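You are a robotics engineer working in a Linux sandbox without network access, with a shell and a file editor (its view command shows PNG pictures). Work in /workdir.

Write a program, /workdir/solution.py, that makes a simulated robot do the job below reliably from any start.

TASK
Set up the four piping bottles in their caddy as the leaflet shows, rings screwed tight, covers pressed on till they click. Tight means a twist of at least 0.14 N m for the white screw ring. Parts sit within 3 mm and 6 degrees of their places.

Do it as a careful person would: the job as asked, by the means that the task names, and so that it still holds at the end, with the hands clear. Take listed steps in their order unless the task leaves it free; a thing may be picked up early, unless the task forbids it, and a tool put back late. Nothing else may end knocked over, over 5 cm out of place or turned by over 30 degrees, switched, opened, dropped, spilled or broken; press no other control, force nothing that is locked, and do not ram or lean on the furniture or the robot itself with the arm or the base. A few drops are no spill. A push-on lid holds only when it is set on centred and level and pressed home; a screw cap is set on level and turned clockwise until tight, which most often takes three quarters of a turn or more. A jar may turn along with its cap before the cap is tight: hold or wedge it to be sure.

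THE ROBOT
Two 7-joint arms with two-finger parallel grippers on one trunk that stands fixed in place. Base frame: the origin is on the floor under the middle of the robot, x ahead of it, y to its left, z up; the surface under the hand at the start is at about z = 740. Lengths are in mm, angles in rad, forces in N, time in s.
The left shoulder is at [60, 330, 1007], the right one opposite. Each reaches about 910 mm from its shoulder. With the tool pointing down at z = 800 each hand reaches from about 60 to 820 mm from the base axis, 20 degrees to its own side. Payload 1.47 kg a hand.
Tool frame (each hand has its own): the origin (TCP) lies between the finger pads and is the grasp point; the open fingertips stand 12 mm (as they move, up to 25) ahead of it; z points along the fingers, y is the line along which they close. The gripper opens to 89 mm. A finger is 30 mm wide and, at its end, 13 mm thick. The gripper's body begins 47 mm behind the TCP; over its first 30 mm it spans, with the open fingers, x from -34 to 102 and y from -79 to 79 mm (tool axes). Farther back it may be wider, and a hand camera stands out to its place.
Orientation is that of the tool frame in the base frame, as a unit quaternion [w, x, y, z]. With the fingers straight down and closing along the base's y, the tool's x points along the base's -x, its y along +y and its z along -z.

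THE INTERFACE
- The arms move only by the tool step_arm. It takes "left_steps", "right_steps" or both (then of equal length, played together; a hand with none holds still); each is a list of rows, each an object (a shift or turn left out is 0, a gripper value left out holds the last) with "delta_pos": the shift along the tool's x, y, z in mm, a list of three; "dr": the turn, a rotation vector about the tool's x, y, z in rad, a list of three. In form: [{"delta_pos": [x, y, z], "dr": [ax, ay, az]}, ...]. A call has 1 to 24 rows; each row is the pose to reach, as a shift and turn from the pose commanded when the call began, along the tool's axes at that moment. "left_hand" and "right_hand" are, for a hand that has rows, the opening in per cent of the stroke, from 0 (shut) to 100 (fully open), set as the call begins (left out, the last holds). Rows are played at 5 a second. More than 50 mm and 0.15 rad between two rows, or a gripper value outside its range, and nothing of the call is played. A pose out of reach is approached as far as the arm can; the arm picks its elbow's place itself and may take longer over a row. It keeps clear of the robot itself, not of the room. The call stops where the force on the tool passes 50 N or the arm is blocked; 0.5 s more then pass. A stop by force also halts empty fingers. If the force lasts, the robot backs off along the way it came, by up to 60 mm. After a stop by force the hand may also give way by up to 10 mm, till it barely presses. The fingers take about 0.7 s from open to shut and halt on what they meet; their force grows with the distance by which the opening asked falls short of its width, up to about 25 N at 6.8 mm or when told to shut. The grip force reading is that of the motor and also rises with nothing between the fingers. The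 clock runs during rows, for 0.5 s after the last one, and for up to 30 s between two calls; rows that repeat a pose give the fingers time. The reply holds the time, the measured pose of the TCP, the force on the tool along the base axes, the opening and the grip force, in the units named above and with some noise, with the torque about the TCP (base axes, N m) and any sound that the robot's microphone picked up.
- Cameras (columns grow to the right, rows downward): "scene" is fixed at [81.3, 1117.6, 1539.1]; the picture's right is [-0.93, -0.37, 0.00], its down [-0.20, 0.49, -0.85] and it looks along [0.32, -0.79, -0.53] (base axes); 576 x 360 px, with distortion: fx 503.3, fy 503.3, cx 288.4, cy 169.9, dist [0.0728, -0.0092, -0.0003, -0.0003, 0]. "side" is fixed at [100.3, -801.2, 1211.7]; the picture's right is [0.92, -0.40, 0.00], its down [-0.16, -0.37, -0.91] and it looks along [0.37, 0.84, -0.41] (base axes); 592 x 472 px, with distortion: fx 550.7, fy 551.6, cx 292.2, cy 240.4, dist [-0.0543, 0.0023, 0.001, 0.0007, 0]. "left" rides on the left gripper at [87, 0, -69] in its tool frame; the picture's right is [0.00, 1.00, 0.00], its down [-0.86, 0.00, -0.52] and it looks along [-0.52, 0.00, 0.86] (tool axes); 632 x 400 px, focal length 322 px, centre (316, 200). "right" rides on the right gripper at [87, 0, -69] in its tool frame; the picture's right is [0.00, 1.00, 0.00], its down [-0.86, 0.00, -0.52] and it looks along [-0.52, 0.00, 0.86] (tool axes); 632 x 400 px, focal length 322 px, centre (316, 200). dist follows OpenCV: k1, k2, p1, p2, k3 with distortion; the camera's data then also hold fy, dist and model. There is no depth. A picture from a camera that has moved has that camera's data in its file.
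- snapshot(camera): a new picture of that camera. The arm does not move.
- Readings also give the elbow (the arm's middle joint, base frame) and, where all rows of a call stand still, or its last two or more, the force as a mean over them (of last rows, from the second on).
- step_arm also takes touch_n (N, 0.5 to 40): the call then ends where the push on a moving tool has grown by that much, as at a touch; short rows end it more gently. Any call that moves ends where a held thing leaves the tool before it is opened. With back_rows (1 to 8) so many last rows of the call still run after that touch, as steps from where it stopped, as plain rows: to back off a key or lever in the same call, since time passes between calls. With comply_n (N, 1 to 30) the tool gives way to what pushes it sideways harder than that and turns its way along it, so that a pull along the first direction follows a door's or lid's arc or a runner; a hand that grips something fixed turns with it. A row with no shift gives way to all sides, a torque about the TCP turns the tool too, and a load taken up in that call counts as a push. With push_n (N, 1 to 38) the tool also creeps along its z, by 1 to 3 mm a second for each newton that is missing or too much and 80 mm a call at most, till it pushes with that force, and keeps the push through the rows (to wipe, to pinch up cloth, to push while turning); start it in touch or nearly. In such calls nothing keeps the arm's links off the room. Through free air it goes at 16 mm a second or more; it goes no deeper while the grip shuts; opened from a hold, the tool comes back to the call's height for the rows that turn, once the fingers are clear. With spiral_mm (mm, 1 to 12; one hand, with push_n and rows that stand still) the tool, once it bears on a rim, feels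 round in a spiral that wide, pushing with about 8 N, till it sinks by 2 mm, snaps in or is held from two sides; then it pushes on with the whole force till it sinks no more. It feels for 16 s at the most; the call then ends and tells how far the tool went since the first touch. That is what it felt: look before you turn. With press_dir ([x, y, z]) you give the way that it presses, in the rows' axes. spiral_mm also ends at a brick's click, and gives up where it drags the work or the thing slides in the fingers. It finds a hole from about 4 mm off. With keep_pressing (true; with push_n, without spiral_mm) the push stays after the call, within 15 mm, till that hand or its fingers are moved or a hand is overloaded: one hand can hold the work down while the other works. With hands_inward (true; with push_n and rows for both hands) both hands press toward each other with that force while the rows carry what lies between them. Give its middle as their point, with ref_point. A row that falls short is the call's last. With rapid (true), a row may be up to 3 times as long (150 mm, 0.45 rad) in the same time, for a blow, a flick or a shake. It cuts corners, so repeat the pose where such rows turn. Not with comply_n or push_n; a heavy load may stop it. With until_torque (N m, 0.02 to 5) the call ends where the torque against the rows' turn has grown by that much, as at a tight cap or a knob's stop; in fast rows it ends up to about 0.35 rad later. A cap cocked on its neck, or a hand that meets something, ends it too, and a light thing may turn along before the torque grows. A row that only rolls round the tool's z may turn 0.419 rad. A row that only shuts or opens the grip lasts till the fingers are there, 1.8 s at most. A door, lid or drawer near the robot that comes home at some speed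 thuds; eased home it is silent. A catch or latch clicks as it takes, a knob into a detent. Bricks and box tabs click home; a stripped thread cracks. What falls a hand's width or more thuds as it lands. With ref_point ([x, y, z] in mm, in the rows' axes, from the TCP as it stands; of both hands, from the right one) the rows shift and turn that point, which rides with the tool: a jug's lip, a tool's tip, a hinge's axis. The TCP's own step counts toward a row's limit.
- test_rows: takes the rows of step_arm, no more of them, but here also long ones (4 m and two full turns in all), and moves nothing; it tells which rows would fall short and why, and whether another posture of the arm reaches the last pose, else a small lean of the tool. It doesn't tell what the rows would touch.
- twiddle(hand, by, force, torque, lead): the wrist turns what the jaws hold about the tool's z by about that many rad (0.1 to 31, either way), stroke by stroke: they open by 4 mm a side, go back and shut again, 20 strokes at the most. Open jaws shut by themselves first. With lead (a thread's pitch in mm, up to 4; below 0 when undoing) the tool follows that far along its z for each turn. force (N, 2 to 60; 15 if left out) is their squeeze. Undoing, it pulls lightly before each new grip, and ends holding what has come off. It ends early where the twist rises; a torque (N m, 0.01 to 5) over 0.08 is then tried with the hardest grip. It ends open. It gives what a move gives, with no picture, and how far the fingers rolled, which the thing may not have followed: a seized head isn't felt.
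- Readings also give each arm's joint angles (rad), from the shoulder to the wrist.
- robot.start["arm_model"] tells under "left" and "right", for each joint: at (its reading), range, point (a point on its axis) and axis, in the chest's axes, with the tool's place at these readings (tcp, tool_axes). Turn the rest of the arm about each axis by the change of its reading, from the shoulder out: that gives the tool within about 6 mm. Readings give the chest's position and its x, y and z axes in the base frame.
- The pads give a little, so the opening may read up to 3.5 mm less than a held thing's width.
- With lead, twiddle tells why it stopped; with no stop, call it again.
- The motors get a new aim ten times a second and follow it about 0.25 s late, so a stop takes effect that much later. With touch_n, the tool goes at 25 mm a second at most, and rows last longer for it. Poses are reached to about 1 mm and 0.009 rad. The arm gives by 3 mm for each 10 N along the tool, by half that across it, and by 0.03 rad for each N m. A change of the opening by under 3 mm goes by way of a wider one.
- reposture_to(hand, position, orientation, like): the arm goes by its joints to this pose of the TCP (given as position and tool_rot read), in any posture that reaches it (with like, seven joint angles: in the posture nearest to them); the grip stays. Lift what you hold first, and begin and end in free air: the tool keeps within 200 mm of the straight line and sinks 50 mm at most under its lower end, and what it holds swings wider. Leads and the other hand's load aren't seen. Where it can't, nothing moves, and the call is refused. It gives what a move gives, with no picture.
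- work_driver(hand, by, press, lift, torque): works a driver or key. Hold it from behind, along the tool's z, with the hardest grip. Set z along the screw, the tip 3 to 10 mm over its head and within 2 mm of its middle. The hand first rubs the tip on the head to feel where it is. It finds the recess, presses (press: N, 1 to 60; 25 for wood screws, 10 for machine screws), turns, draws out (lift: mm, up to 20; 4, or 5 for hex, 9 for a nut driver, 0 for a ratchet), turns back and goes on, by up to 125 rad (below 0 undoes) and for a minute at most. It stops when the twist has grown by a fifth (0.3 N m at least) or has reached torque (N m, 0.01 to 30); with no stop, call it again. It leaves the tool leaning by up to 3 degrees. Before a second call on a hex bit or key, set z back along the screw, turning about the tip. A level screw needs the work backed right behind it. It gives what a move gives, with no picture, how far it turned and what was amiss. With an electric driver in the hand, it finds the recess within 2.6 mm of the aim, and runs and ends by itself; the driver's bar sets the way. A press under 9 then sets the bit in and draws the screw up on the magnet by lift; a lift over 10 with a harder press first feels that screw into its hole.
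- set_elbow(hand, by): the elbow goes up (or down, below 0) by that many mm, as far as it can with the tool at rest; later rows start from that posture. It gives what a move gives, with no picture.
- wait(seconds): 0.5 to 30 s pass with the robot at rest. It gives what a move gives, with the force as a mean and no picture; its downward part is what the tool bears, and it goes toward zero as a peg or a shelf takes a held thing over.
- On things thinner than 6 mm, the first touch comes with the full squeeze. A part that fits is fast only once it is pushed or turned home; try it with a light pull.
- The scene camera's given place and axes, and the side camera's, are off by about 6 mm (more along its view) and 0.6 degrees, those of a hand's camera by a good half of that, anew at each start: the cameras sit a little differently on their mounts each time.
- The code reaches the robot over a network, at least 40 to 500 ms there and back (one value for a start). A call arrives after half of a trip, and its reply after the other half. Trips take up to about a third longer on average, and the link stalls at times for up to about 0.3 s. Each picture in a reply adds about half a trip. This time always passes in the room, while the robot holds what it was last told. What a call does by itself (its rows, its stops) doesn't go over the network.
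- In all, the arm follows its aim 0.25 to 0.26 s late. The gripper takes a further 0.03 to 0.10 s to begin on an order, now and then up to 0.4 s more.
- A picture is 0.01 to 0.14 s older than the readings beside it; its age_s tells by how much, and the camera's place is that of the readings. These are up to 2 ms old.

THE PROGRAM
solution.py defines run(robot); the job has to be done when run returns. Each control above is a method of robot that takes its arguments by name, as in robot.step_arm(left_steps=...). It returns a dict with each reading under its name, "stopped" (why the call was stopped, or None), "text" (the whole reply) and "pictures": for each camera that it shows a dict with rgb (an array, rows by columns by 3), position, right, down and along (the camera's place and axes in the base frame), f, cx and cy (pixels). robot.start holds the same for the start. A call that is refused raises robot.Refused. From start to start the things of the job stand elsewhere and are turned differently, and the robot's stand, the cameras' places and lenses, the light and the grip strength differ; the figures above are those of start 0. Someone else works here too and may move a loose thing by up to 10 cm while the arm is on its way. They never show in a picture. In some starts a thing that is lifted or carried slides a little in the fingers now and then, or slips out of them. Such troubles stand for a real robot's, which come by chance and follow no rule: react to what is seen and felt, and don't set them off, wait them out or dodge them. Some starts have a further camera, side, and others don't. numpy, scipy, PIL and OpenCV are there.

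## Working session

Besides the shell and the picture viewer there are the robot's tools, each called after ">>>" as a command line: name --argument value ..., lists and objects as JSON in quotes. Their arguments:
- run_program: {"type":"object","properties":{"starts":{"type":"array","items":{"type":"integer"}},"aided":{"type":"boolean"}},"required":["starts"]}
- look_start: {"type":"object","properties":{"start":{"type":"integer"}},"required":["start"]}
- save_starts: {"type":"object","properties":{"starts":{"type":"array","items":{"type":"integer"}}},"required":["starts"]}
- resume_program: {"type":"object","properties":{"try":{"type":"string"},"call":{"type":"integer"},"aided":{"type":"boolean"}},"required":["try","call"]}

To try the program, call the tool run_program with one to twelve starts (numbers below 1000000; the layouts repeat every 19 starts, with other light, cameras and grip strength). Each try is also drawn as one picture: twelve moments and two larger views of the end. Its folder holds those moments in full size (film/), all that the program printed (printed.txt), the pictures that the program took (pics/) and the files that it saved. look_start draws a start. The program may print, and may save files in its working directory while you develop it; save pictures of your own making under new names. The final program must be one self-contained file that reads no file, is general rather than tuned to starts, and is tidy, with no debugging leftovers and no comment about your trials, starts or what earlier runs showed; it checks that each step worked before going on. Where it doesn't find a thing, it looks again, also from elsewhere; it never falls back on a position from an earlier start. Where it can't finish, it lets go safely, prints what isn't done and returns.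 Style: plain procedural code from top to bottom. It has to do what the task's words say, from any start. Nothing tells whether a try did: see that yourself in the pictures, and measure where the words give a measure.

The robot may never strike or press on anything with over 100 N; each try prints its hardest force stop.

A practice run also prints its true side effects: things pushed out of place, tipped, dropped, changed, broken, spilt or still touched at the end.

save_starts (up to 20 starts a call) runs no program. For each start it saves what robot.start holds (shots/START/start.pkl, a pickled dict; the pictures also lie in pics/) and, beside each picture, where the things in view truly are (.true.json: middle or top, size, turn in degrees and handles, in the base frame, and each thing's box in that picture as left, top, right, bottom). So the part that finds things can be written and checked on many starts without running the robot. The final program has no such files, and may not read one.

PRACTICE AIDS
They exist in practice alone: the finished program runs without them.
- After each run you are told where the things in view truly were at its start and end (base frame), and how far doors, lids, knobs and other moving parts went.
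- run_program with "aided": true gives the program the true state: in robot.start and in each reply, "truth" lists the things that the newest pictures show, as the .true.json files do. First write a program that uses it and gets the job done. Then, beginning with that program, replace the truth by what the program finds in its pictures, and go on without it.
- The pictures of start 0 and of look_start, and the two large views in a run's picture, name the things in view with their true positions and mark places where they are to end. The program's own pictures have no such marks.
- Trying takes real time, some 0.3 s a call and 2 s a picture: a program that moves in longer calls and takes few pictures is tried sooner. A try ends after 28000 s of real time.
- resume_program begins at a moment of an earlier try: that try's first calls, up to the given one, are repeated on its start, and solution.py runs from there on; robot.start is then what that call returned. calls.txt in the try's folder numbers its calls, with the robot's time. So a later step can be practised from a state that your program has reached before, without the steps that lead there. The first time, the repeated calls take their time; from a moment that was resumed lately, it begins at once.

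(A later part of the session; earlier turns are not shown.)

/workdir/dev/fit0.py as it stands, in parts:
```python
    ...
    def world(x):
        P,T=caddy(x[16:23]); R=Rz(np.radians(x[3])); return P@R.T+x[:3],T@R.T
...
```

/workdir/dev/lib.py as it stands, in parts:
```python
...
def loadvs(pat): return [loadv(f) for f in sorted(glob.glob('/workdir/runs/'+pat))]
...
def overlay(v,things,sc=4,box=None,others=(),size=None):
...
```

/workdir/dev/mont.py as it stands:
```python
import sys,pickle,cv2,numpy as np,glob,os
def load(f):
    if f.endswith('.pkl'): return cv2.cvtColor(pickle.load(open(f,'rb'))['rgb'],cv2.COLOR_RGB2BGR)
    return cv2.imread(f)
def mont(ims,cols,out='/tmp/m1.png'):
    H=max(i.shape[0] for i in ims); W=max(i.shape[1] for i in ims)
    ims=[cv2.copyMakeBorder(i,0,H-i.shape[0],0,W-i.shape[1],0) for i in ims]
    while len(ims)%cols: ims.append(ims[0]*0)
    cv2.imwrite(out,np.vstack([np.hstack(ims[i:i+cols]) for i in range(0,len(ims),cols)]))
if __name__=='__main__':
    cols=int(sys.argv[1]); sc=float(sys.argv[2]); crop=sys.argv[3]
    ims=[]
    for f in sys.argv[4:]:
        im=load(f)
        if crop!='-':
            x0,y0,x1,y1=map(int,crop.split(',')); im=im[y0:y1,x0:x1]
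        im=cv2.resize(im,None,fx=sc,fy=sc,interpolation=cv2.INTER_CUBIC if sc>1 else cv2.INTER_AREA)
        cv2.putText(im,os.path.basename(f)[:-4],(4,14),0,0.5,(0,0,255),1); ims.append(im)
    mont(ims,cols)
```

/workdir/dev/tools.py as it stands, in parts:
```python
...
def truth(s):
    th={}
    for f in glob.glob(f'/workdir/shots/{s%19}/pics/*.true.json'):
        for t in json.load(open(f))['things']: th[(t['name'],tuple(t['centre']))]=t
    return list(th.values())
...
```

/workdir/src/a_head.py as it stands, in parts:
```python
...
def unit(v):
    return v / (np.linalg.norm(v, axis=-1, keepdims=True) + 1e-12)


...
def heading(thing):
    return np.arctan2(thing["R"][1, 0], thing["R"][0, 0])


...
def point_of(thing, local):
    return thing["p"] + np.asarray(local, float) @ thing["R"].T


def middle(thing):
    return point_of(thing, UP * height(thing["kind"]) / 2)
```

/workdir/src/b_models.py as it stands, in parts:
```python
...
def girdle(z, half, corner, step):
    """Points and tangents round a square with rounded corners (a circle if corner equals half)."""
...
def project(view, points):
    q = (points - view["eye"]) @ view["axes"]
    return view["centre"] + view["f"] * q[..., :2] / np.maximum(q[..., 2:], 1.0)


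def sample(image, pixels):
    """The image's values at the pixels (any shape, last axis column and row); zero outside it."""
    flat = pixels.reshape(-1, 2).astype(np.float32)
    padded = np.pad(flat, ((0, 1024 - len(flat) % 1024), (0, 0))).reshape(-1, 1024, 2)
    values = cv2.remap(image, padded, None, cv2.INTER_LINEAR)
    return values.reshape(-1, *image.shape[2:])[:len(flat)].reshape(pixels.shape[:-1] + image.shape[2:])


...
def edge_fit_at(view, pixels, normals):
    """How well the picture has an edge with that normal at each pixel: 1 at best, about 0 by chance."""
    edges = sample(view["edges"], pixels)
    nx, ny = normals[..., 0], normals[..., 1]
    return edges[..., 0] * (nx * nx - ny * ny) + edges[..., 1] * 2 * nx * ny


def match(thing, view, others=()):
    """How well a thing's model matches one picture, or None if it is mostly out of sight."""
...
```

View /workdir/start0/pics/000_scene.png

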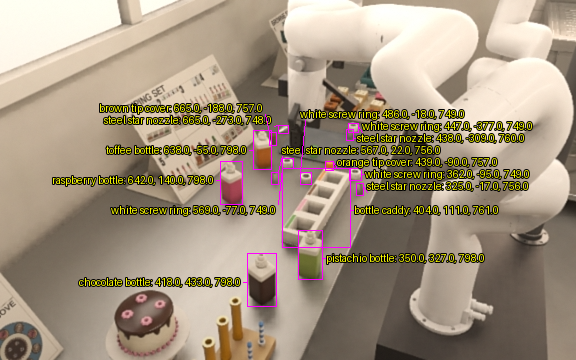

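```bash
cd /workdir; python3 - <<'E'
import sys; sys.path.insert(0,'dev')
from tools import *
for s in range(19):
    print('--',s)
    T=truth(s)
    print('  '+' | '.join('%s(%d,%d,%d y%d t%d)'%(t['name'][:14],*t['centre'],t.get('yaw',0),t.get('tilt',0)) for t in T))
E
ls runs/006_start19 | head -40; python3 -c "
import json;print(json.dumps(json.load(open('/workdir/shots/0/pics/000_scene.true.json')))[:1500])"
```

```text
-- 0
  bottle caddy(404,111,761 y89 t0) | toffee bottle(638,-55,798 y-138 t0) | steel star noz(665,-273,748 y-171 t103) | chocolate bott(418,433,798 y-113 t0) | steel star noz(438,-309,760 y25 t0) | raspberry bott(642,140,798 y156 t0) | steel star noz(325,-17,756 y9 t0) | pistachio bott(350,327,798 y94 t0) | steel star noz(567,22,756 y61 t0) | white screw ri(362,-95,749 y80 t0) | orange tip cov(439,-90,757 y-10 t0) | white screw ri(486,-18,749 y-172 t0) | brown tip cove(665,-188,757 y-26 t0) | white screw ri(447,-377,749 y-179 t0) | pink tip cover(592,-378,757 y-92 t0) | white screw ri(569,-77,749 y-115 t0)
-- 1
  bottle caddy(450,140,761 y73 t0) | toffee bottle(454,-133,798 y-175 t0) | steel star noz(593,-203,756 y86 t0) | chocolate bott(664,91,798 y-163 t0) | steel star noz(589,-158,756 y152 t0) | raspberry bott(589,-1,798 y16 t0) | steel star noz(488,-295,752 y-57 t104) | pistachio bott(667,229,798 y-64 t0) | steel star noz(422,-373,760 y-170 t0) | white screw ri(431,-53,749 y-2 t0) | orange tip cov(564,-68,757 y-153 t0) | white screw ri(748,-354,749 y149 t0) | brown tip cove(623,-74,757 y162 t0) | white screw ri(469,-492,749 y141 t0) | pink tip cover(789,-416,757 y98 t0) | white screw ri(375,-138,749 y-103 t0)
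-- 2
  bottle caddy(449,-35,761 y-87 t0) | toffee bottle(547,-105,798 y131 t0) | steel star noz(530,-328,760 y-156 t0) | chocolate bott(595,136,798 y115 t0) | steel star noz(363,-140,756 y127 t0) | raspberry bott(630,10,798 y95 t0) | steel star noz(690,-65,756 y-153 t0) | pistachio bott(545,63,798 y3 t0) | steel star noz(512,-245,760 y121 t0) | white screw ri(441,-291,753 y-64 t0) | orange tip cov(632,-111,757 y-97 t0) | white screw ri(738,-400,749 y-125 t0) | brown tip cove(633,-60,757 y97 t0) | white screw ri(521,-491,749 y-101 t0) | pink tip cover(667,-186,757 y77 t0) | white screw ri(496,-403,753 y-94 t0)
-- 3
  bottle caddy(530,92,761 y-1 t0) | toffee bottle(652,-167,798 y-110 t0) | steel star noz(442,-339,760 y-19 t0) | chocolate bott(708,246,798 y174 t0) | steel star noz(376,-98,756 y71 t0) | raspberry bott(417,181,798 y-171 t0) | steel star noz(511,17,756 y-86 t0) | pistachio bott(546,317,798 y-113 t0) | steel star noz(487,-472,748 y-128 t103) | white screw ri(468,-44,749 y-58 t0) | orange tip cov(370,-258,757 y47 t0) | white screw ri(630,-302,753 y27 t0) | brown tip cove(627,-105,757 y138 t0) | white screw ri(366,-337,749 y-34 t0) | pink tip cover(713,-129,757 y147 t0) | white screw ri(495,-172,749 y158 t0)
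-- 4
  bottle caddy(494,98,761 y-68 t0) | toffee bottle(570,294,798 y11 t0) | steel star noz(514,-165,756 y-165 t0) | chocolate bott(676,278,798 y-26 t0) | steel star noz(561,-385,760 y110 t0) | raspberry bott(667,118,798 y97 t0) | steel star noz(628,-102,756 y81 t0) | pistachio bott(736,72,798 y-64 t0) | steel star noz(662,-57,756 y-106 t0) | white screw ri(489,-262,753 y-134 t0) | orange tip cov(515,-102,757 y69 t0) | white screw ri(727,-118,749 y88 t0) | brown tip cove(447,-143,757 y115 t0) | white screw ri(510,-486,749 y155 t0) | pink tip cover(816,-365,757 y160 t0) | white screw ri(621,-318,753 y55 t0)
-- 5
  bottle caddy(428,-59,761 y-86 t0) | toffee bottle(546,-110,798 y38 t0) | steel star noz(627,-387,760 y-144 t0) | chocolate bott(707,50,798 y143 t0) | steel star noz(623,-94,756 y-6 t0) | raspberry bott(596,49,798 y96 t0) | steel star noz(707,-142,756 y-150 t0) | pistachio bott(537,169,798 y42 t0) | steel star noz(551,-214,756 y-28 t0) | white screw ri(504,-408,753 y-43 t0) | orange tip cov(354,-296,757 y-79 t0) | white screw ri(353,-367,749 y0 t0) | brown tip cove(699,-347,757 y-174 t0) | white screw ri(626,-437,753 y8 t0) | pink tip cover(450,-304,761 y14 t0) | white screw ri(452,-528,749 y-41 t0)
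-- 6
  bottle caddy(364,64,761 y121 t0) | toffee bottle(420,-141,798 y-133 t0) | steel star noz(619,-448,756 y-63 t0) | chocolate bott(546,-4,798 y59 t0) | steel star noz(371,-602,753 y49 t106) | raspberry bott(520,-176,798 y-40 t0) | steel star noz(565,-106,756 y-162 t0) | pistachio bott(521,145,798 y-111 t0) | steel star noz(425,-202,756 y80 t0) | white screw ri(341,-409,753 y-105 t0) | orange tip cov(614,-321,757 y18 t0) | white screw ri(262,-143,749 y-9 t0) | brown tip cove(622,-167,757 y131 t0) | white screw ri(279,-334,749 y56 t0) | pink tip cover(318,-507,757 y37 t0) | white screw ri(298,-224,749 y50 t0)
-- 7
  bottle caddy(392,229,761 y56 t0) | toffee bottle(502,-1,798 y10 t0) | steel star noz(315,7,756 y-155 t0) | chocolate bott(588,153,798 y94 t0) | steel star noz(297,-168,756 y-117 t0) | raspberry bott(588,-100,798 y-120 t0) | steel star noz(566,38,756 y109 t0) | pistachio bott(438,38,798 y-2 t0) | steel star noz(360,-337,760 y-144 t0) | white screw ri(657,-279,749 y41 t0) | orange tip cov(599,-264,757 y-91 t0) | white screw ri(257,25,749 y-36 t0) | brown tip cove(595,-194,757 y32 t0) | white screw ri(482,-82,749 y38 t0) | pink tip cover(528,-453,757 y-170 t0) | white screw ri(279,-282,749 y16 t0)
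-- 8
  bottle caddy(403,18,761 y-90 t0) | toffee bottle(552,264,798 y104 t0) | steel star noz(490,-10,756 y-115 t0) | chocolate bott(450,260,798 y179 t0) | steel star noz(382,-162,748 y72 t104) | raspberry bott(315,-122,798 y161 t0) | steel star noz(599,23,756 y-32 t0) | pistachio bott(719,184,798 y58 t0) | steel star noz(600,-455,748 y2 t104) | white screw ri(703,-395,749 y146 t0) | orange tip cov(572,-27,757 y46 t0) | white screw ri(558,-352,753 y-178 t0) | brown tip cove(539,-429,757 y-64 t0) | white screw ri(325,-371,749 y29 t0) | pink tip cover(411,-279,761 y-122 t0) | white screw ri(502,-98,749 y-67 t0)
-- 9
  bottle caddy(386,22,761 y-99 t0) | toffee bottle(377,227,798 y135 t0) | steel star noz(513,-135,756 y-25 t0) | chocolate bott(521,182,798 y120 t0) | steel star noz(564,-152,756 y-125 t0) | raspberry bott(565,289,798 y177 t0) | steel star noz(669,-308,756 y25 t0) | pistachio bott(526,20,798 y48 t0) | steel star noz(535,93,756 y-68 t0) | white screw ri(700,-410,749 y-26 t0) | orange tip cov(589,7,757 y117 t0) | white screw ri(643,-198,749 y-24 t0) | brown tip cove(397,-324,761 y78 t0) | white screw ri(337,-394,749 y-21 t0) | pink tip cover(328,-310,757 y-38 t0) | white screw ri(476,-359,753 y9 t0)
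-- 10
  bottle caddy(421,-57,761 y-97 t0) | toffee bottle(634,119,798 y-31 t0) | steel star noz(805,-324,756 y-16 t0) | chocolate bott(638,37,798 y22 t0) | steel star noz(743,-244,756 y77 t0) | raspberry bott(542,310,798 y-150 t0) | steel star noz(496,-484,756 y-85 t0) | pistachio bott(690,-52,798 y-172 t0) | steel star noz(598,-392,760 y172 t0) | white screw ri(612,-261,753 y77 t0) | orange tip cov(711,-191,757 y-162 t0) | white screw ri(518,-107,749 y50 t0) | brown tip cove(663,-111,757 y19 t0) | white screw ri(598,-68,749 y112 t0) | pink tip cover(752,-368,757 y39 t0) | white screw ri(387,-266,749 y-66 t0)
-- 11
  bottle caddy(305,30,761 y-87 t0) | toffee bottle(484,-6,798 y-37 t0) | steel star noz(481,-78,756 y5 t0) | chocolate bott(495,212,798 y107 t0) | steel star noz(619,41,756 y-5 t0) | raspberry bott(578,286,798 y92 t0) | steel star noz(512,56,756 y-150 t0) | pistachio bott(404,260,798 y168 t0) | steel star noz(554,-121,756 y-121 t0) | white screw ri(610,-20,749 y-55 t0) | orange tip cov(521,-278,761 y62 t0) | white screw ri(333,-209,753 y-113 t0) | brown tip cove(404,-132,757 y-124 t0) | white screw ri(395,-345,753 y144 t0) | pink tip cover(565,-439,757 y166 t0) | white screw ri(320,-437,749 y173 t0)
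-- 12
  bottle caddy(400,75,761 y-90 t0) | toffee bottle(657,283,798 y68 t0) | steel star noz(661,109,756 y58 t0) | chocolate bott(504,312,798 y-51 t0) | steel star noz(764,-242,756 y-66 t0) | raspberry bott(537,136,798 y64 t0) | steel star noz(532,-99,748 y6 t103) | pistachio bott(569,218,798 y-158 t0) | steel star noz(473,92,756 y-18 t0) | white screw ri(379,-278,753 y22 t0) | orange tip cov(585,-76,757 y-127 t0) | white screw ri(504,1,749 y-12 t0) | brown tip cove(430,-171,761 y30 t0) | white screw ri(325,1,749 y42 t0) | pink tip cover(475,-379,757 y-120 t0) | white screw ri(479,-68,749 y21 t0)
-- 13
  bottle caddy(423,93,761 y-86 t0) | toffee bottle(646,138,798 y93 t0) | steel star noz(588,-21,748 y-6 t104) | chocolate bott(577,126,798 y156 t0) | steel star noz(695,4,756 y-166 t0) | raspberry bott(536,20,798 y80 t0) | steel star noz(677,54,756 y-176 t0) | pistachio bott(498,453,798 y87 t0) | steel star noz(627,-20,756 y-79 t0) | white screw ri(491,-363,749 y178 t0) | orange tip cov(427,-371,757 y-170 t0) | white screw ri(709,-171,749 y-99 t0) | brown tip cove(380,-121,757 y15 t0) | white screw ri(711,-284,749 y-177 t0) | pink tip cover(383,-246,757 y44 t0) | white screw ri(514,-45,749 y89 t0)
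-- 14
  bottle caddy(271,96,761 y-92 t0) | toffee bottle(547,225,798 y102 t0) | steel star noz(393,-41,756 y176 t0) | chocolate bott(423,256,798 y52 t0) | steel star noz(572,-324,756 y-103 t0) | raspberry bott(346,410,798 y-76 t0) | steel star noz(452,-364,753 y-11 t96) | pistachio bott(558,305,798 y-79 t0) | steel star noz(420,-316,760 y169 t0) | white screw ri(342,-97,749 y149 t0) | orange tip cov(240,-421,757 y-70 t0) | white screw ri(204,-228,749 y122 t0) | brown tip cove(296,-444,757 y48 t0) | white screw ri(464,54,749 y40 t0) | pink tip cover(492,-6,757 y-8 t0) | white screw ri(247,-143,749 y96 t0)
-- 15
  bottle caddy(469,65,761 y78 t0) | toffee bottle(591,69,798 y151 t0) | steel star noz(588,-174,756 y-153 t0) | chocolate bott(675,51,798 y66 t0) | steel star noz(385,-131,756 y-129 t0) | raspberry bott(659,169,798 y-83 t0) | steel star noz(495,-149,756 y-45 t0) | pistachio bott(494,296,798 y-78 t0) | steel star noz(797,-217,756 y11 t0) | white screw ri(621,-64,749 y33 t0) | orange tip cov(639,-485,757 y146 t0) | white screw ri(380,-453,749 y-23 t0) | brown tip cove(493,-480,757 y53 t0) | white screw ri(351,-229,749 y-9 t0) | pink tip cover(464,-314,761 y-177 t0) | white screw ri(712,-125,749 y-172 t0)
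-- 16
  bottle caddy(345,18,761 y-94 t0) | toffee bottle(482,-66,798 y-83 t0) | steel star noz(493,-438,756 y-89 t0) | chocolate bott(642,261,798 y-32 t0) | steel star noz(284,-371,756 y42 t0) | raspberry bott(584,375,798 y-111 t0) | steel star noz(332,-446,756 y-116 t0) | pistachio bott(297,279,798 y98 t0) | steel star noz(257,-261,756 y-79 t0) | white screw ri(470,-209,753 y1 t0) | orange tip cov(265,-195,757 y-14 t0) | white screw ri(472,-130,749 y-133 t0) | brown tip cove(499,36,757 y174 t0) | white screw ri(623,63,749 y-65 t0) | pink tip cover(698,-286,757 y64 t0) | white screw ri(623,-243,749 y107 t0)
-- 17
  bottle caddy(542,-35,761 y-89 t0) | toffee bottle(656,117,798 y30 t0) | steel star noz(557,-312,760 y-136 t0) | chocolate bott(594,228,798 y-163 t0) | steel star noz(630,-266,760 y-172 t0) | raspberry bott(515,356,798 y138 t0) | steel star noz(492,-398,760 y112 t0) | pistachio bott(774,107,798 y-155 t0) | steel star noz(462,-166,756 y-65 t0) | white screw ri(633,-371,753 y-143 t0) | orange tip cov(465,-68,757 y-54 t0) | white screw ri(550,-391,753 y-57 t0) | brown tip cove(503,-272,761 y-69 t0) | white screw ri(607,-483,749 y136 t0) | pink tip cover(828,-453,757 y-57 t0) | white screw ri(745,-96,749 y137 t0)
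-- 18
  bottle caddy(272,15,761 y91 t0) | toffee bottle(392,271,798 y-77 t0) | steel star noz(419,-12,756 y-5 t0) | chocolate bott(503,304,798 y-71 t0) | steel star noz(346,-212,748 y-177 t103) | raspberry bott(434,74,798 y-150 t0) | steel star noz(540,125,756 y-112 t0) | pistachio bott(304,277,798 y-81 t0) | steel star noz(228,-381,756 y-9 t0) | white screw ri(591,-104,749 y-45 t0) | orange tip cov(596,-398,757 y-172 t0) | white screw ri(597,-267,749 y174 t0) | brown tip cove(225,-185,757 y-90 t0) | white screw ri(253,-480,749 y61 t0) | pink tip cover(533,-114,757 y8 t0) | white screw ri(446,-115,749 y-152 t0)
calls.txt
film
film.png
log.txt
pics
printed.txt
s001_right_sv.pkl
s002_right_sv.pkl
s003_right_sv.pkl
s004_right_sv.pkl
s005_right_sv.pkl
s006_right_sv.pkl
s007_right_sv.pkl
s008_right_sv.pkl
s009_right_sv.pkl
s010_left_sv.pkl
s011_left_sv.pkl
s012_left_sv.pkl
s013_left_sv.pkl
s014_left_sv.pkl
s015_left_sv.pkl
s016_left_sv.pkl
s017_left_sv.pkl
s018_left_sv.pkl
solution.py
{"time_s": 0.0, "things": [{"name": "bottle caddy", "centre": [404.0, 111.0, 761.0], "size": [304.0, 76.0, 42.0], "yaw": 89.0, "tilt": 0, "foot_top_z": [740.0, 782.0], "box": [282, 168, 350, 247]}, {"name": "toffee bottle", "centre": [638.0, -55.0, 798.0], "size": [44.0, 44.0, 116.0], "yaw": -138.0, "tilt": 0, "foot_top_z": [740.0, 856.0], "box": [253, 130, 271, 169]}, {"name": "steel star nozzle", "centre": [665.0, -273.0, 748.0], "size": [22.0, 22.0, 32.0], "yaw": -171.0, "tilt": 103, "foot_top_z": [731.0, 765.0], "box": [278, 125, 288, 133]}, {"name": "chocolate bottle", "centre": [418.0, 433.0, 798.0], "size": [44.0, 44.0, 116.0], "yaw": -113.0, "tilt": 0, "foot_top_z": [740.0, 856.0], "box": [247, 253, 276, 306]}, {"name": "steel star nozzle", "centre": [438.0, -309.0, 760.0], "size": [22.0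, 22.0, 32.0], "yaw": 25.0, "tilt": 0, "foot_top_z": [744.0, 776.0], "box": [346, 129, 353, 140]}, {"name": "raspberry bottle", "centre": [642.0, 140.0, 798.0], "size": [44.0, 44.0, 116.0], "yaw": 156.0, "tilt": 0, "foot_top_z": [740.0, 856.0], "box": [220, 161, 242, 204]}, {"name": "steel star nozzle", "centre": [325.0, -17.0, 756.0], "size": [22.0, 22.0, 32.0], "yaw": 9.0, "tilt": 0, "foot_top_z": [740.0, 772.0], "box": [356, 183, 363, 195]}, {"name": "pistachio bottle", "centre": [350.0, 327.0, 798.0], "size": [44.0, 44.0, 116.0], "yaw": 94.0, "tilt": 0, "foot_top_z": [740.0, 856.0], "box": [298, 230, 322, 279]}, {"name": "steel star nozzle", "centre": [567.0, 22.0, 756.0], "size": 
```

```bash
cd /workdir; python3 dev/mont.py 3 1 - runs/006_start19/s00[2-9]*.pkl runs/006_start19/s01[3-6]*.pkl
```

```text
(no output)
```

View /tmp/m1.png

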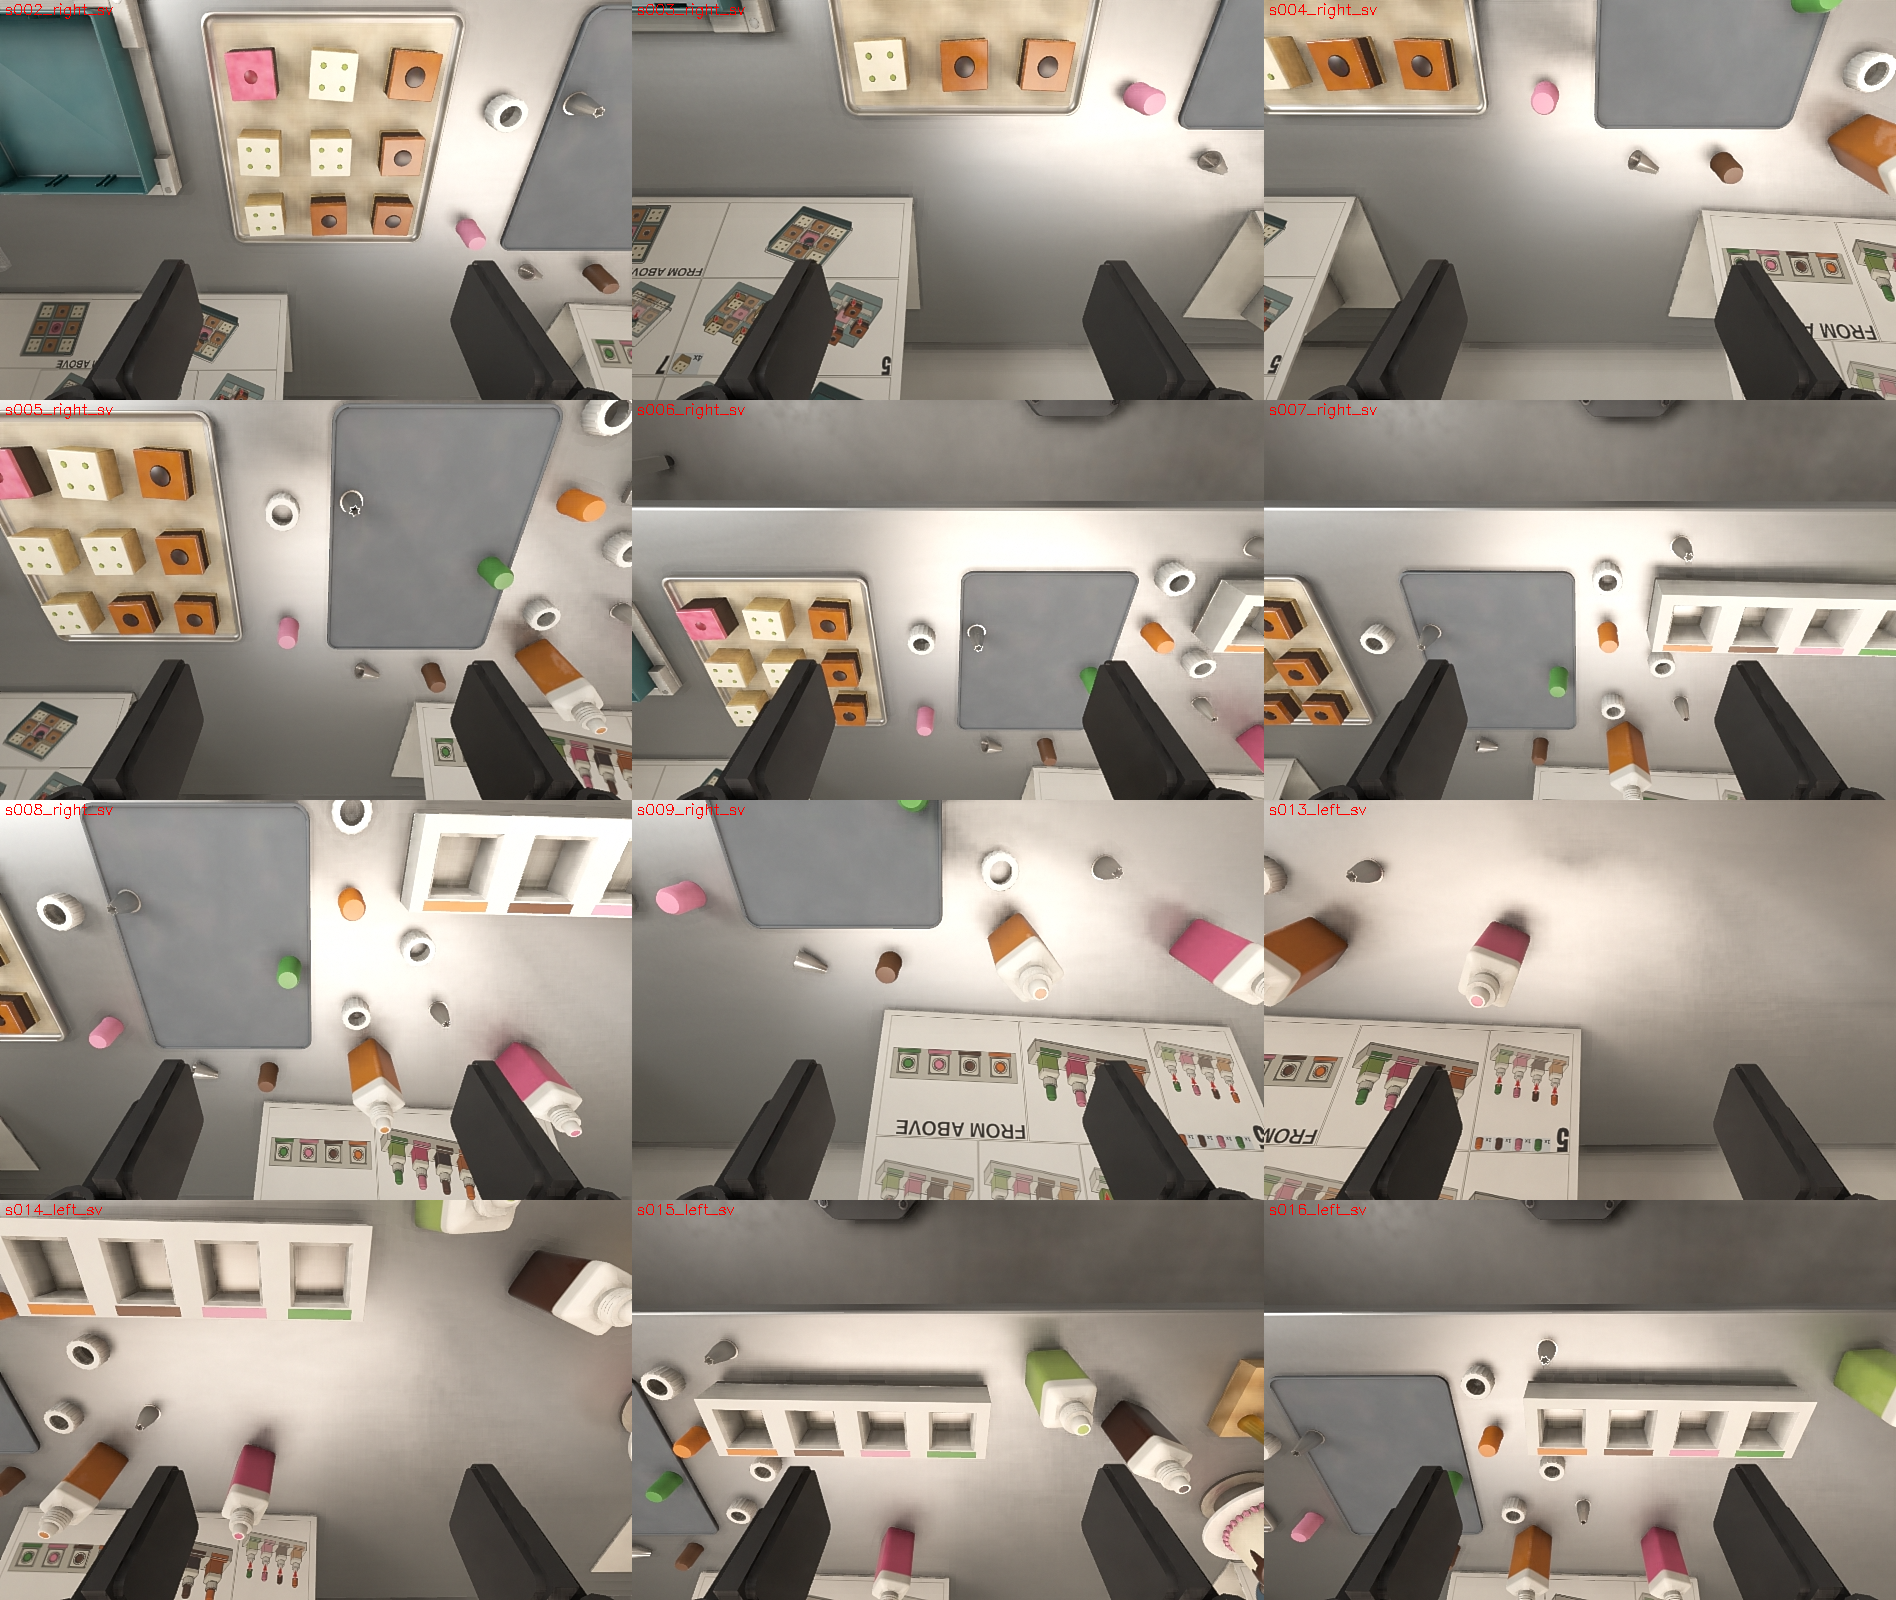

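```bash
cd /workdir; ls runs/012_start0/*.pkl runs/004_start0/*.pkl runs/008_start0/*.pkl runs/009_start0/*.pkl| xargs -n1 basename | tr '\n' ' '; cat runs/012_start0/log.txt | cut -c1-150; python3 dev/mont.py 3 0.8 - runs/012_start0/*.pkl
```

```text
s001_right_noz.pkl s002_right_noz.pkl s003_right_noz.pkl s004_right_ring.pkl s005_right_ring.pkl s006_right_ring.pkl s007_right_pink.pkl s008_right_pink.pkl s009_right_pink.pkl s010_right_lying.pkl s011_right_lying.pkl s012_right_lying.pkl s013_left_bot.pkl s014_left_bot.pkl s015_left_bot.pkl s016_left_cad.pkl s017_left_cad.pkl s018_left_cad.pkl s019_left_cad.pkl s020_left_cad.pkl s021_left_cad.pkl s022_left_cad.pkl s023_left_cad.pkl s001_left_b0.pkl s002_left_b1.pkl s003_left_b2.pkl s004_left_b3.pkl s005_left_b4.pkl s006_left_b5.pkl s007_left_n0.pkl s008_left_n1.pkl s009_left_n2.pkl s010_left_n3.pkl s011_left_n4.pkl s012_left_n5.pkl s013_left_n6.pkl s014_left_r0.pkl s015_left_r1.pkl s016_left_r2.pkl s017_left_r3.pkl s018_left_r4.pkl s019_left_r5.pkl s001_left_t0.pkl s002_left_t1.pkl s003_left_t2.pkl s004_left_t3.pkl s005_left_c0.pkl s006_left_c1.pkl s007_left_c2.pkl s008_left_c3.pkl s009_left_c4.pkl s010_left_c5.pkl s011_left_c6.pkl s001_left_noz.pkl s002_left_noz.pkl s003_left_ring.pkl s004_left_ring.pkl s005_left_cov.pkl s006_left_cov.pkl s007_left_bot.pkl s008_left_bot.pkl s009_left_bot.pkl grip 18.6 stop  p [ 437.4 -309.2  779.8] F [-0.1, 0.2, 0.9] T [0.01, 0.04, 0.0] gap 17.4 25.4 []
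   TRUE steel star nozzle [438.0, -310.0, 760.0] 24.0 0 [744.0, 776.0]
 25.5 stop  p [ 450.    98.2 1004.6] F [-0.3, 0.1, 0.5] T [-0.02, -0.02, 0.0] gap 15.9 25.5 []
 28.2 stop  p [ 449.5   98.5 1002.2] F [-1.6, -0.3, -0.3] T [0.03, 0.0, 0.0] gap 15.9 24.7 []
grip 39.6 stop  p [ 436.1 -310.4  781.9] F [0.2, 0.6, -0.2] T [0.02, 0.0, 0.01] gap 63.0 0.1 []
grip 51.6 stop  p [ 448.9 -377.2  774.1] F [0.1, 0.1, 1.1] T [-0.04, 0.0, -0.01] gap 33.5 25.3 []
   TRUE white screw ring [449.0, -377.0, 750.0] -179.0 1 [740.0, 759.0]
 57.9 stop  p [ 453.3   97.3 1000.6] F [-0.2, 0.3, -0.4] T [0.0, -0.03, 0.02] gap 33.5 24.5 []
 60.5 stop  p [ 452.1   97.7 1001.2] F [-0.2, 0.4, 0.2] T [0.0, -0.01, 0.0] gap 33.5 25.1 []
grip 71.1 stop  p [ 449.7 -376.2  773.7] F [-0.6, -0.1, -0.1] T [-0.01, -0.01, 0.0] gap 61.9 0.0 []
grip 88.4 stop  p [ 590.2 -378.1  788.6] F [0.1, 0.8, 0.3] T [-0.01, -0.01, -0.01] gap 24.4 24.6 []
   TRUE pink tip cover [592.0, -378.0, 757.0] -92.0 0 [740.0, 774.0]
 95.3 stop  p [ 447.4   99.  1003.7] F [0.0, 1.0, -0.2] T [-0.03, 0.03, 0.0] gap 24.4 24.7 []
 98.0 stop  p [ 448.9   97.6 1001.7] F [-0.5, 0.5, -0.3] T [-0.02, 0.0, 0.04] gap 24.4 24.7 []
grip 111.3 stop  p [ 592.8 -380.   788.5] F [0.5, 0.9, -0.6] T [0.03, -0.03, 0.01] gap 62.6 0.2 []
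grip 124.0 stop  p [636.1 -53.6 813.6] F [-0.3, 0.9, 0.2] T [-0.06, 0.01, 0.02] gap 43.9 24.5 []
   TRUE toffee bottle [637.0, -55.0, 798.0] -138.0 0 [740.0, 856.0]
 130.9 stop  p [451.  108.8 984.2] F [0.1, -0.7, 0.1] T [-0.02, 0.0, -0.01] gap 0.1 20.3 []
grip 144.4 stop  p [636.2 -55.8 810.7] F [0.3, -0.5, -0.1] T [0.0, -0.02, -0.01] gap 62.4 0.1 []
```

View /tmp/m1.png

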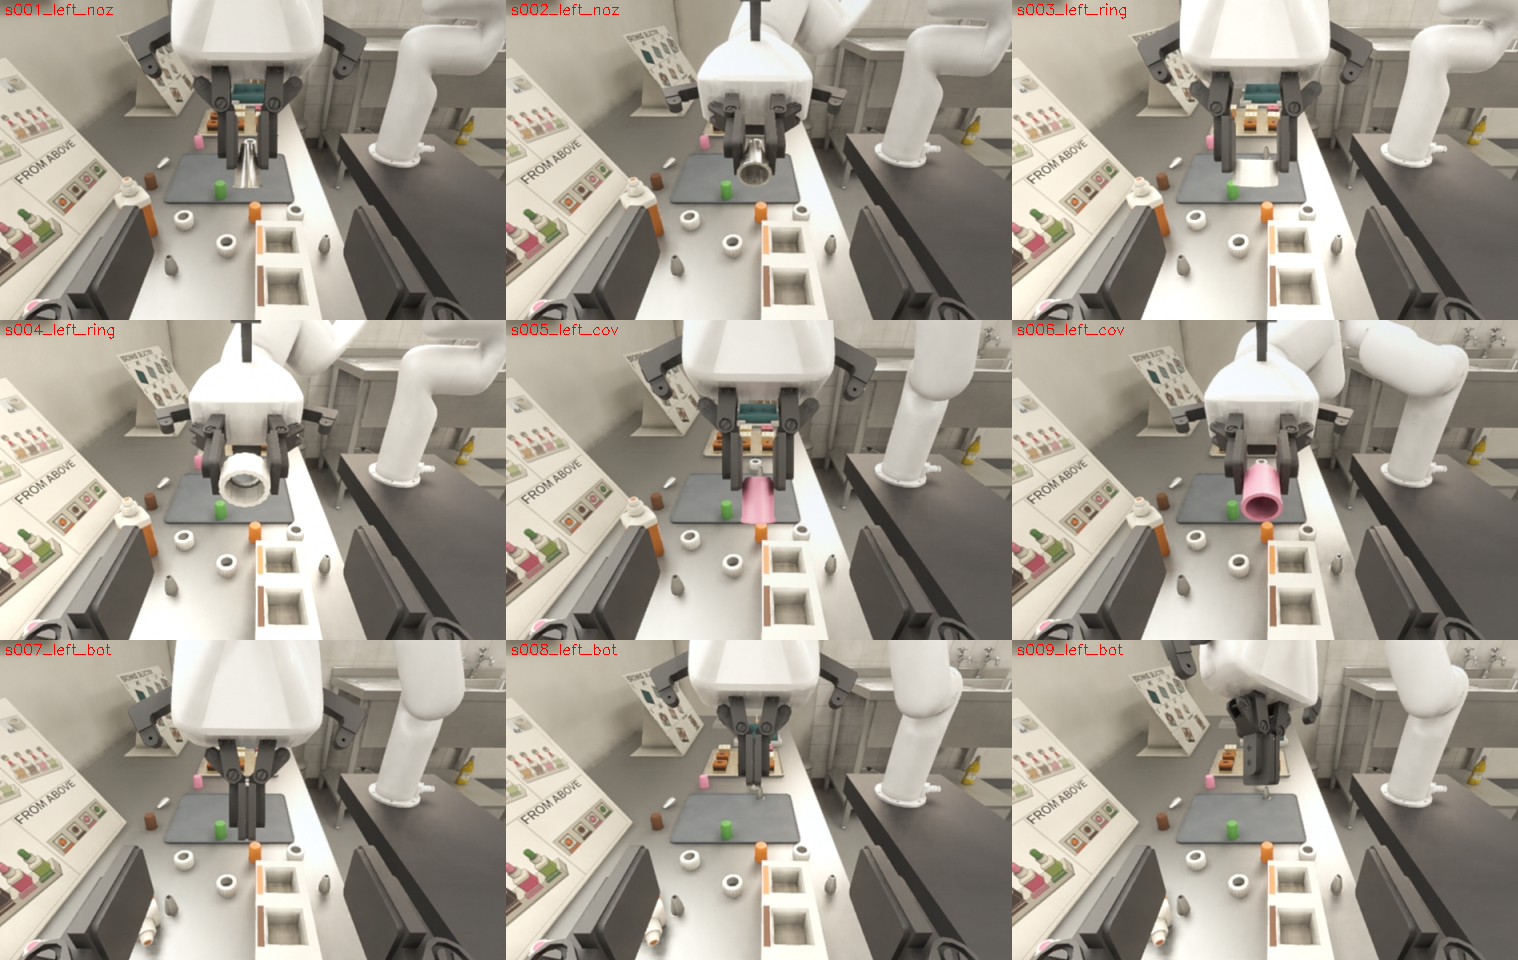

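```bash
cd /workdir; cat > /tmp/prof.py <<'E'
exec(open('/workdir/dev/lib.py').read())
world['mount']=pickle.load(open('/tmp/mount0.pkl','rb')); print(world['mount'])
vs=loadvs('004_start0/*bot.pkl')+loadvs('004_start0/*cad.pkl')+loadvs('007_start0/*cal.pkl')
ims=[]
for t in [T('bottle',642,140,740,156),T('bottle',350,327,740,94),T('bottle',418,433,740,-113)]:
    use=[v for v in vs if (match(t,v) or 0)>0.1]
    t=fit(t,use,[2,2,.3,0,0,.05]); print(t['p'],np.degrees(heading(t)),len(use),[round(match(t,v) or 0,2) for v in use])
    use.sort(key=lambda v:np.linalg.norm(v['eye']-t['p']-UP*100))
    for v in use[:3]:
        c=project(v,t['p']+UP*92); hw=int(38*v['f']/((t['p']+UP*92-v['eye'])@v['axes'][:,2]))
        ims.append(overlay(v,[t],box=(int(c[0])-hw,int(c[1])-hw,2*hw,2*hw),size=440))
mont(ims,3)
E
python3 /tmp/prof.py
```

```text
{'left': array([-0.04,  1.3 , -1.34,  0.  ,  0.01, -0.  ]), 'right': array([-1.24,  0.9 ,  0.54, -0.  ,  0.  , -0.01])}
[644.23 140.05 740.07] 158.35993688825218 4 [0.54, 0.71, 0.51, 0.55]
[349.66 326.86 740.41] 95.00138053096674 8 [0.52, 0.55, 0.59, 0.57, 0.58, 0.53, 0.5, 0.58]
[419.42 434.77 740.01] -114.31359349801885 2 [0.64, 0.71]
```

View /tmp/m1.png

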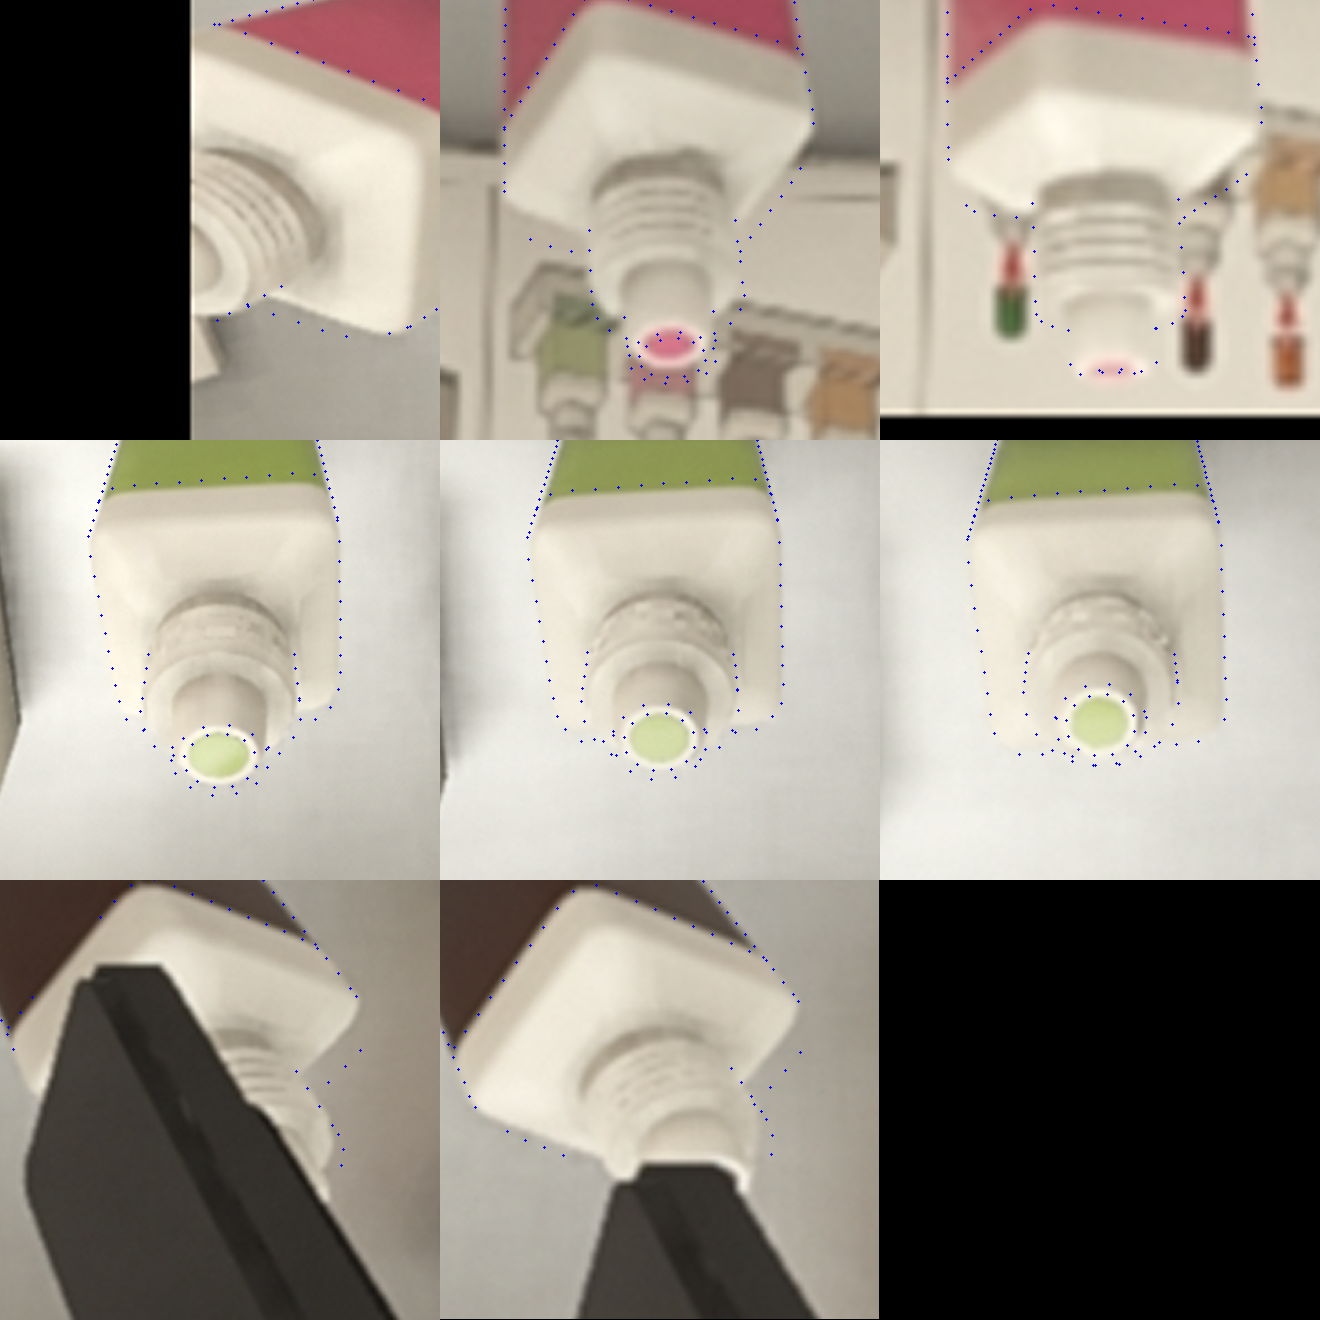

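```bash
cd /workdir; cat > /tmp/prof.py <<'E'
exec(open('/workdir/dev/lib.py').read())
world['mount']=pickle.load(open('/tmp/mount0.pkl','rb'))
vs=loadvs('004_start0/*.pkl')+loadvs('007_start0/*cal.pkl')
def hough(ts,sq=None,zs=None,rs=None,near=True):
    H=np.zeros((len(zs),len(rs)));N=H*0
    for t in ts:
        for v in t['vs']:
            eye=(v['eye']-t['p'])@t['R']
            for i,z in enumerate(zs):
                for j,r in enumerate(rs):
                    P,Tn=girdle(z,r,r if sq is None else sq,1.5)
                    pts=point_of(t,P); px=project(v,pts); n=unit(project(v,pts+Tn@t['R'].T)-px)[:,::-1]*(1,-1)
                    k=sample(v['clear'],px)>.5
                    if k.any():
                        H[i,j]+=edge_fit_at(v,px[k],n[k]).sum(); N[i,j]+=k.sum()
    return H/np.maximum(N,1)
def prep(ts,dmax=330):
    out=[]
    for t in ts:
        use=[v for v in vs if (match(t,v) or 0)>0.1 and np.linalg.norm(v['eye']-middle(t))<dmax]
        f=fit(t,use,[.5,.5,.2,0,0,.01]); f['vs']=use; print(t['kind'],f['p']-t['p'],len(use)); out.append(f)
    return out
def peaks(H,zs,rs,n=8):
    m=(H==ndimage.maximum_filter(H,5))
    L=sorted([(H[i,j],zs[i],rs[j]) for i,j in zip(*np.nonzero(m))],reverse=True)[:n]
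    print('   ',' '.join('(z%.1f r%.2f: %.2f)'%(z,r,h) for h,z,r in L))
B=prep([T('bottle',642,140,740,156),T('bottle',350,327,740,94),T('bottle',638,-55,740,-138)])
zs=np.arange(84,120,.5); rs=np.arange(3,15,.25); peaks(hough(B,None,zs,rs),zs,rs,12)
zs=np.arange(62,92,.5); rs=np.arange(14,24,.25); peaks(hough(B,5,zs,rs),zs,rs)
zs=np.arange(-3,4,.5); peaks(hough(B,5,zs,rs),zs,rs)
for ts,zs,rs in [([T('nozzle',438,-309,744),T('nozzle',325,-17,740),T('nozzle',567,22,740)],np.arange(-2,35,.5),np.arange(2,13,.25)),
  ([T('ring',447,-377,740),T('ring',362,-95,740),T('ring',486,-18,740),T('ring',569,-77,740)],np.arange(-2,22,.5),np.arange(8,19,.25)),
  ([T('cover',592,-378,740),T('cover',439,-90,740),T('cover',665,-188,740)],np.arange(-2,37,.5),np.arange(7,14,.25))]:
    peaks(hough(prep(ts),None,zs,rs),zs,rs)
E
time python3 /tmp/prof.py
```

```text
bottle [ 0.67 -0.06  0.04] 1
bottle [ 0.71 -0.1   0.01] 3
bottle [0. 0. 0.] 0
    (z114.0 r4.50: 0.71) (z114.0 r6.00: 0.51) (z103.5 r7.75: 0.39) (z87.0 r14.25: 0.34) (z104.5 r11.75: 0.30) (z91.0 r14.75: 0.28) (z89.0 r13.00: 0.28) (z93.5 r13.00: 0.27) (z107.5 r7.50: 0.26) (z100.5 r10.50: 0.23) (z102.5 r12.50: 0.20) (z109.5 r9.25: 0.19)
    (z80.0 r22.00: 0.49) (z70.0 r23.00: 0.38) (z87.0 r14.00: 0.21) (z72.5 r17.50: 0.20) (z70.5 r16.50: 0.19) (z67.5 r14.50: 0.18) (z91.0 r14.00: 0.15) (z62.0 r18.50: 0.14)
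    (z-1.5 r21.75: 0.23) (z3.5 r18.25: 0.16) (z-3.0 r23.75: 0.10) (z-3.0 r14.00: 0.07)
nozzle [ 0.44 -1.12 -0.08] 6
nozzle [ 0.76 -0.13 -0.21] 13
nozzle [ 0.53 -0.13 -0.02] 7
    (z31.0 r3.00: 0.42) (z9.5 r9.25: 0.28) (z1.0 r9.50: 0.27) (z0.5 r11.50: 0.18) (z-2.0 r10.50: 0.17) (z-1.0 r3.25: 0.06) (z23.5 r2.00: 0.00) (z34.5 r10.75: -0.04)
ring [ 1.21 -0.7   0.03] 5
ring [ 0.46  0.15 -0.21] 8
ring [ 0.33  0.05 -0.26] 12
ring [0.77 0.37 0.  ] 1
    (z18.0 r9.75: 0.69) (z18.0 r16.25: 0.49) (z12.5 r13.00: 0.33) (z1.5 r17.25: 0.22) (z-2.0 r18.75: 0.21) (z1.5 r12.25: 0.18) (z6.5 r9.75: 0.16) (z-1.5 r10.50: 0.10)
cover [ 0.6  -0.29 -0.11] 6
cover [ 0.21 -0.31 -0.14] 7
cover [-0.21 -0.94 -0.17] 3
    (z33.0 r9.50: 0.61) (z0.5 r12.75: 0.43) (z30.0 r11.50: 0.38) (z17.5 r12.00: 0.16) (z15.5 r12.00: 0.16)
real	1m7.057s
user	1m5.222s
sys	0m1.997s
```

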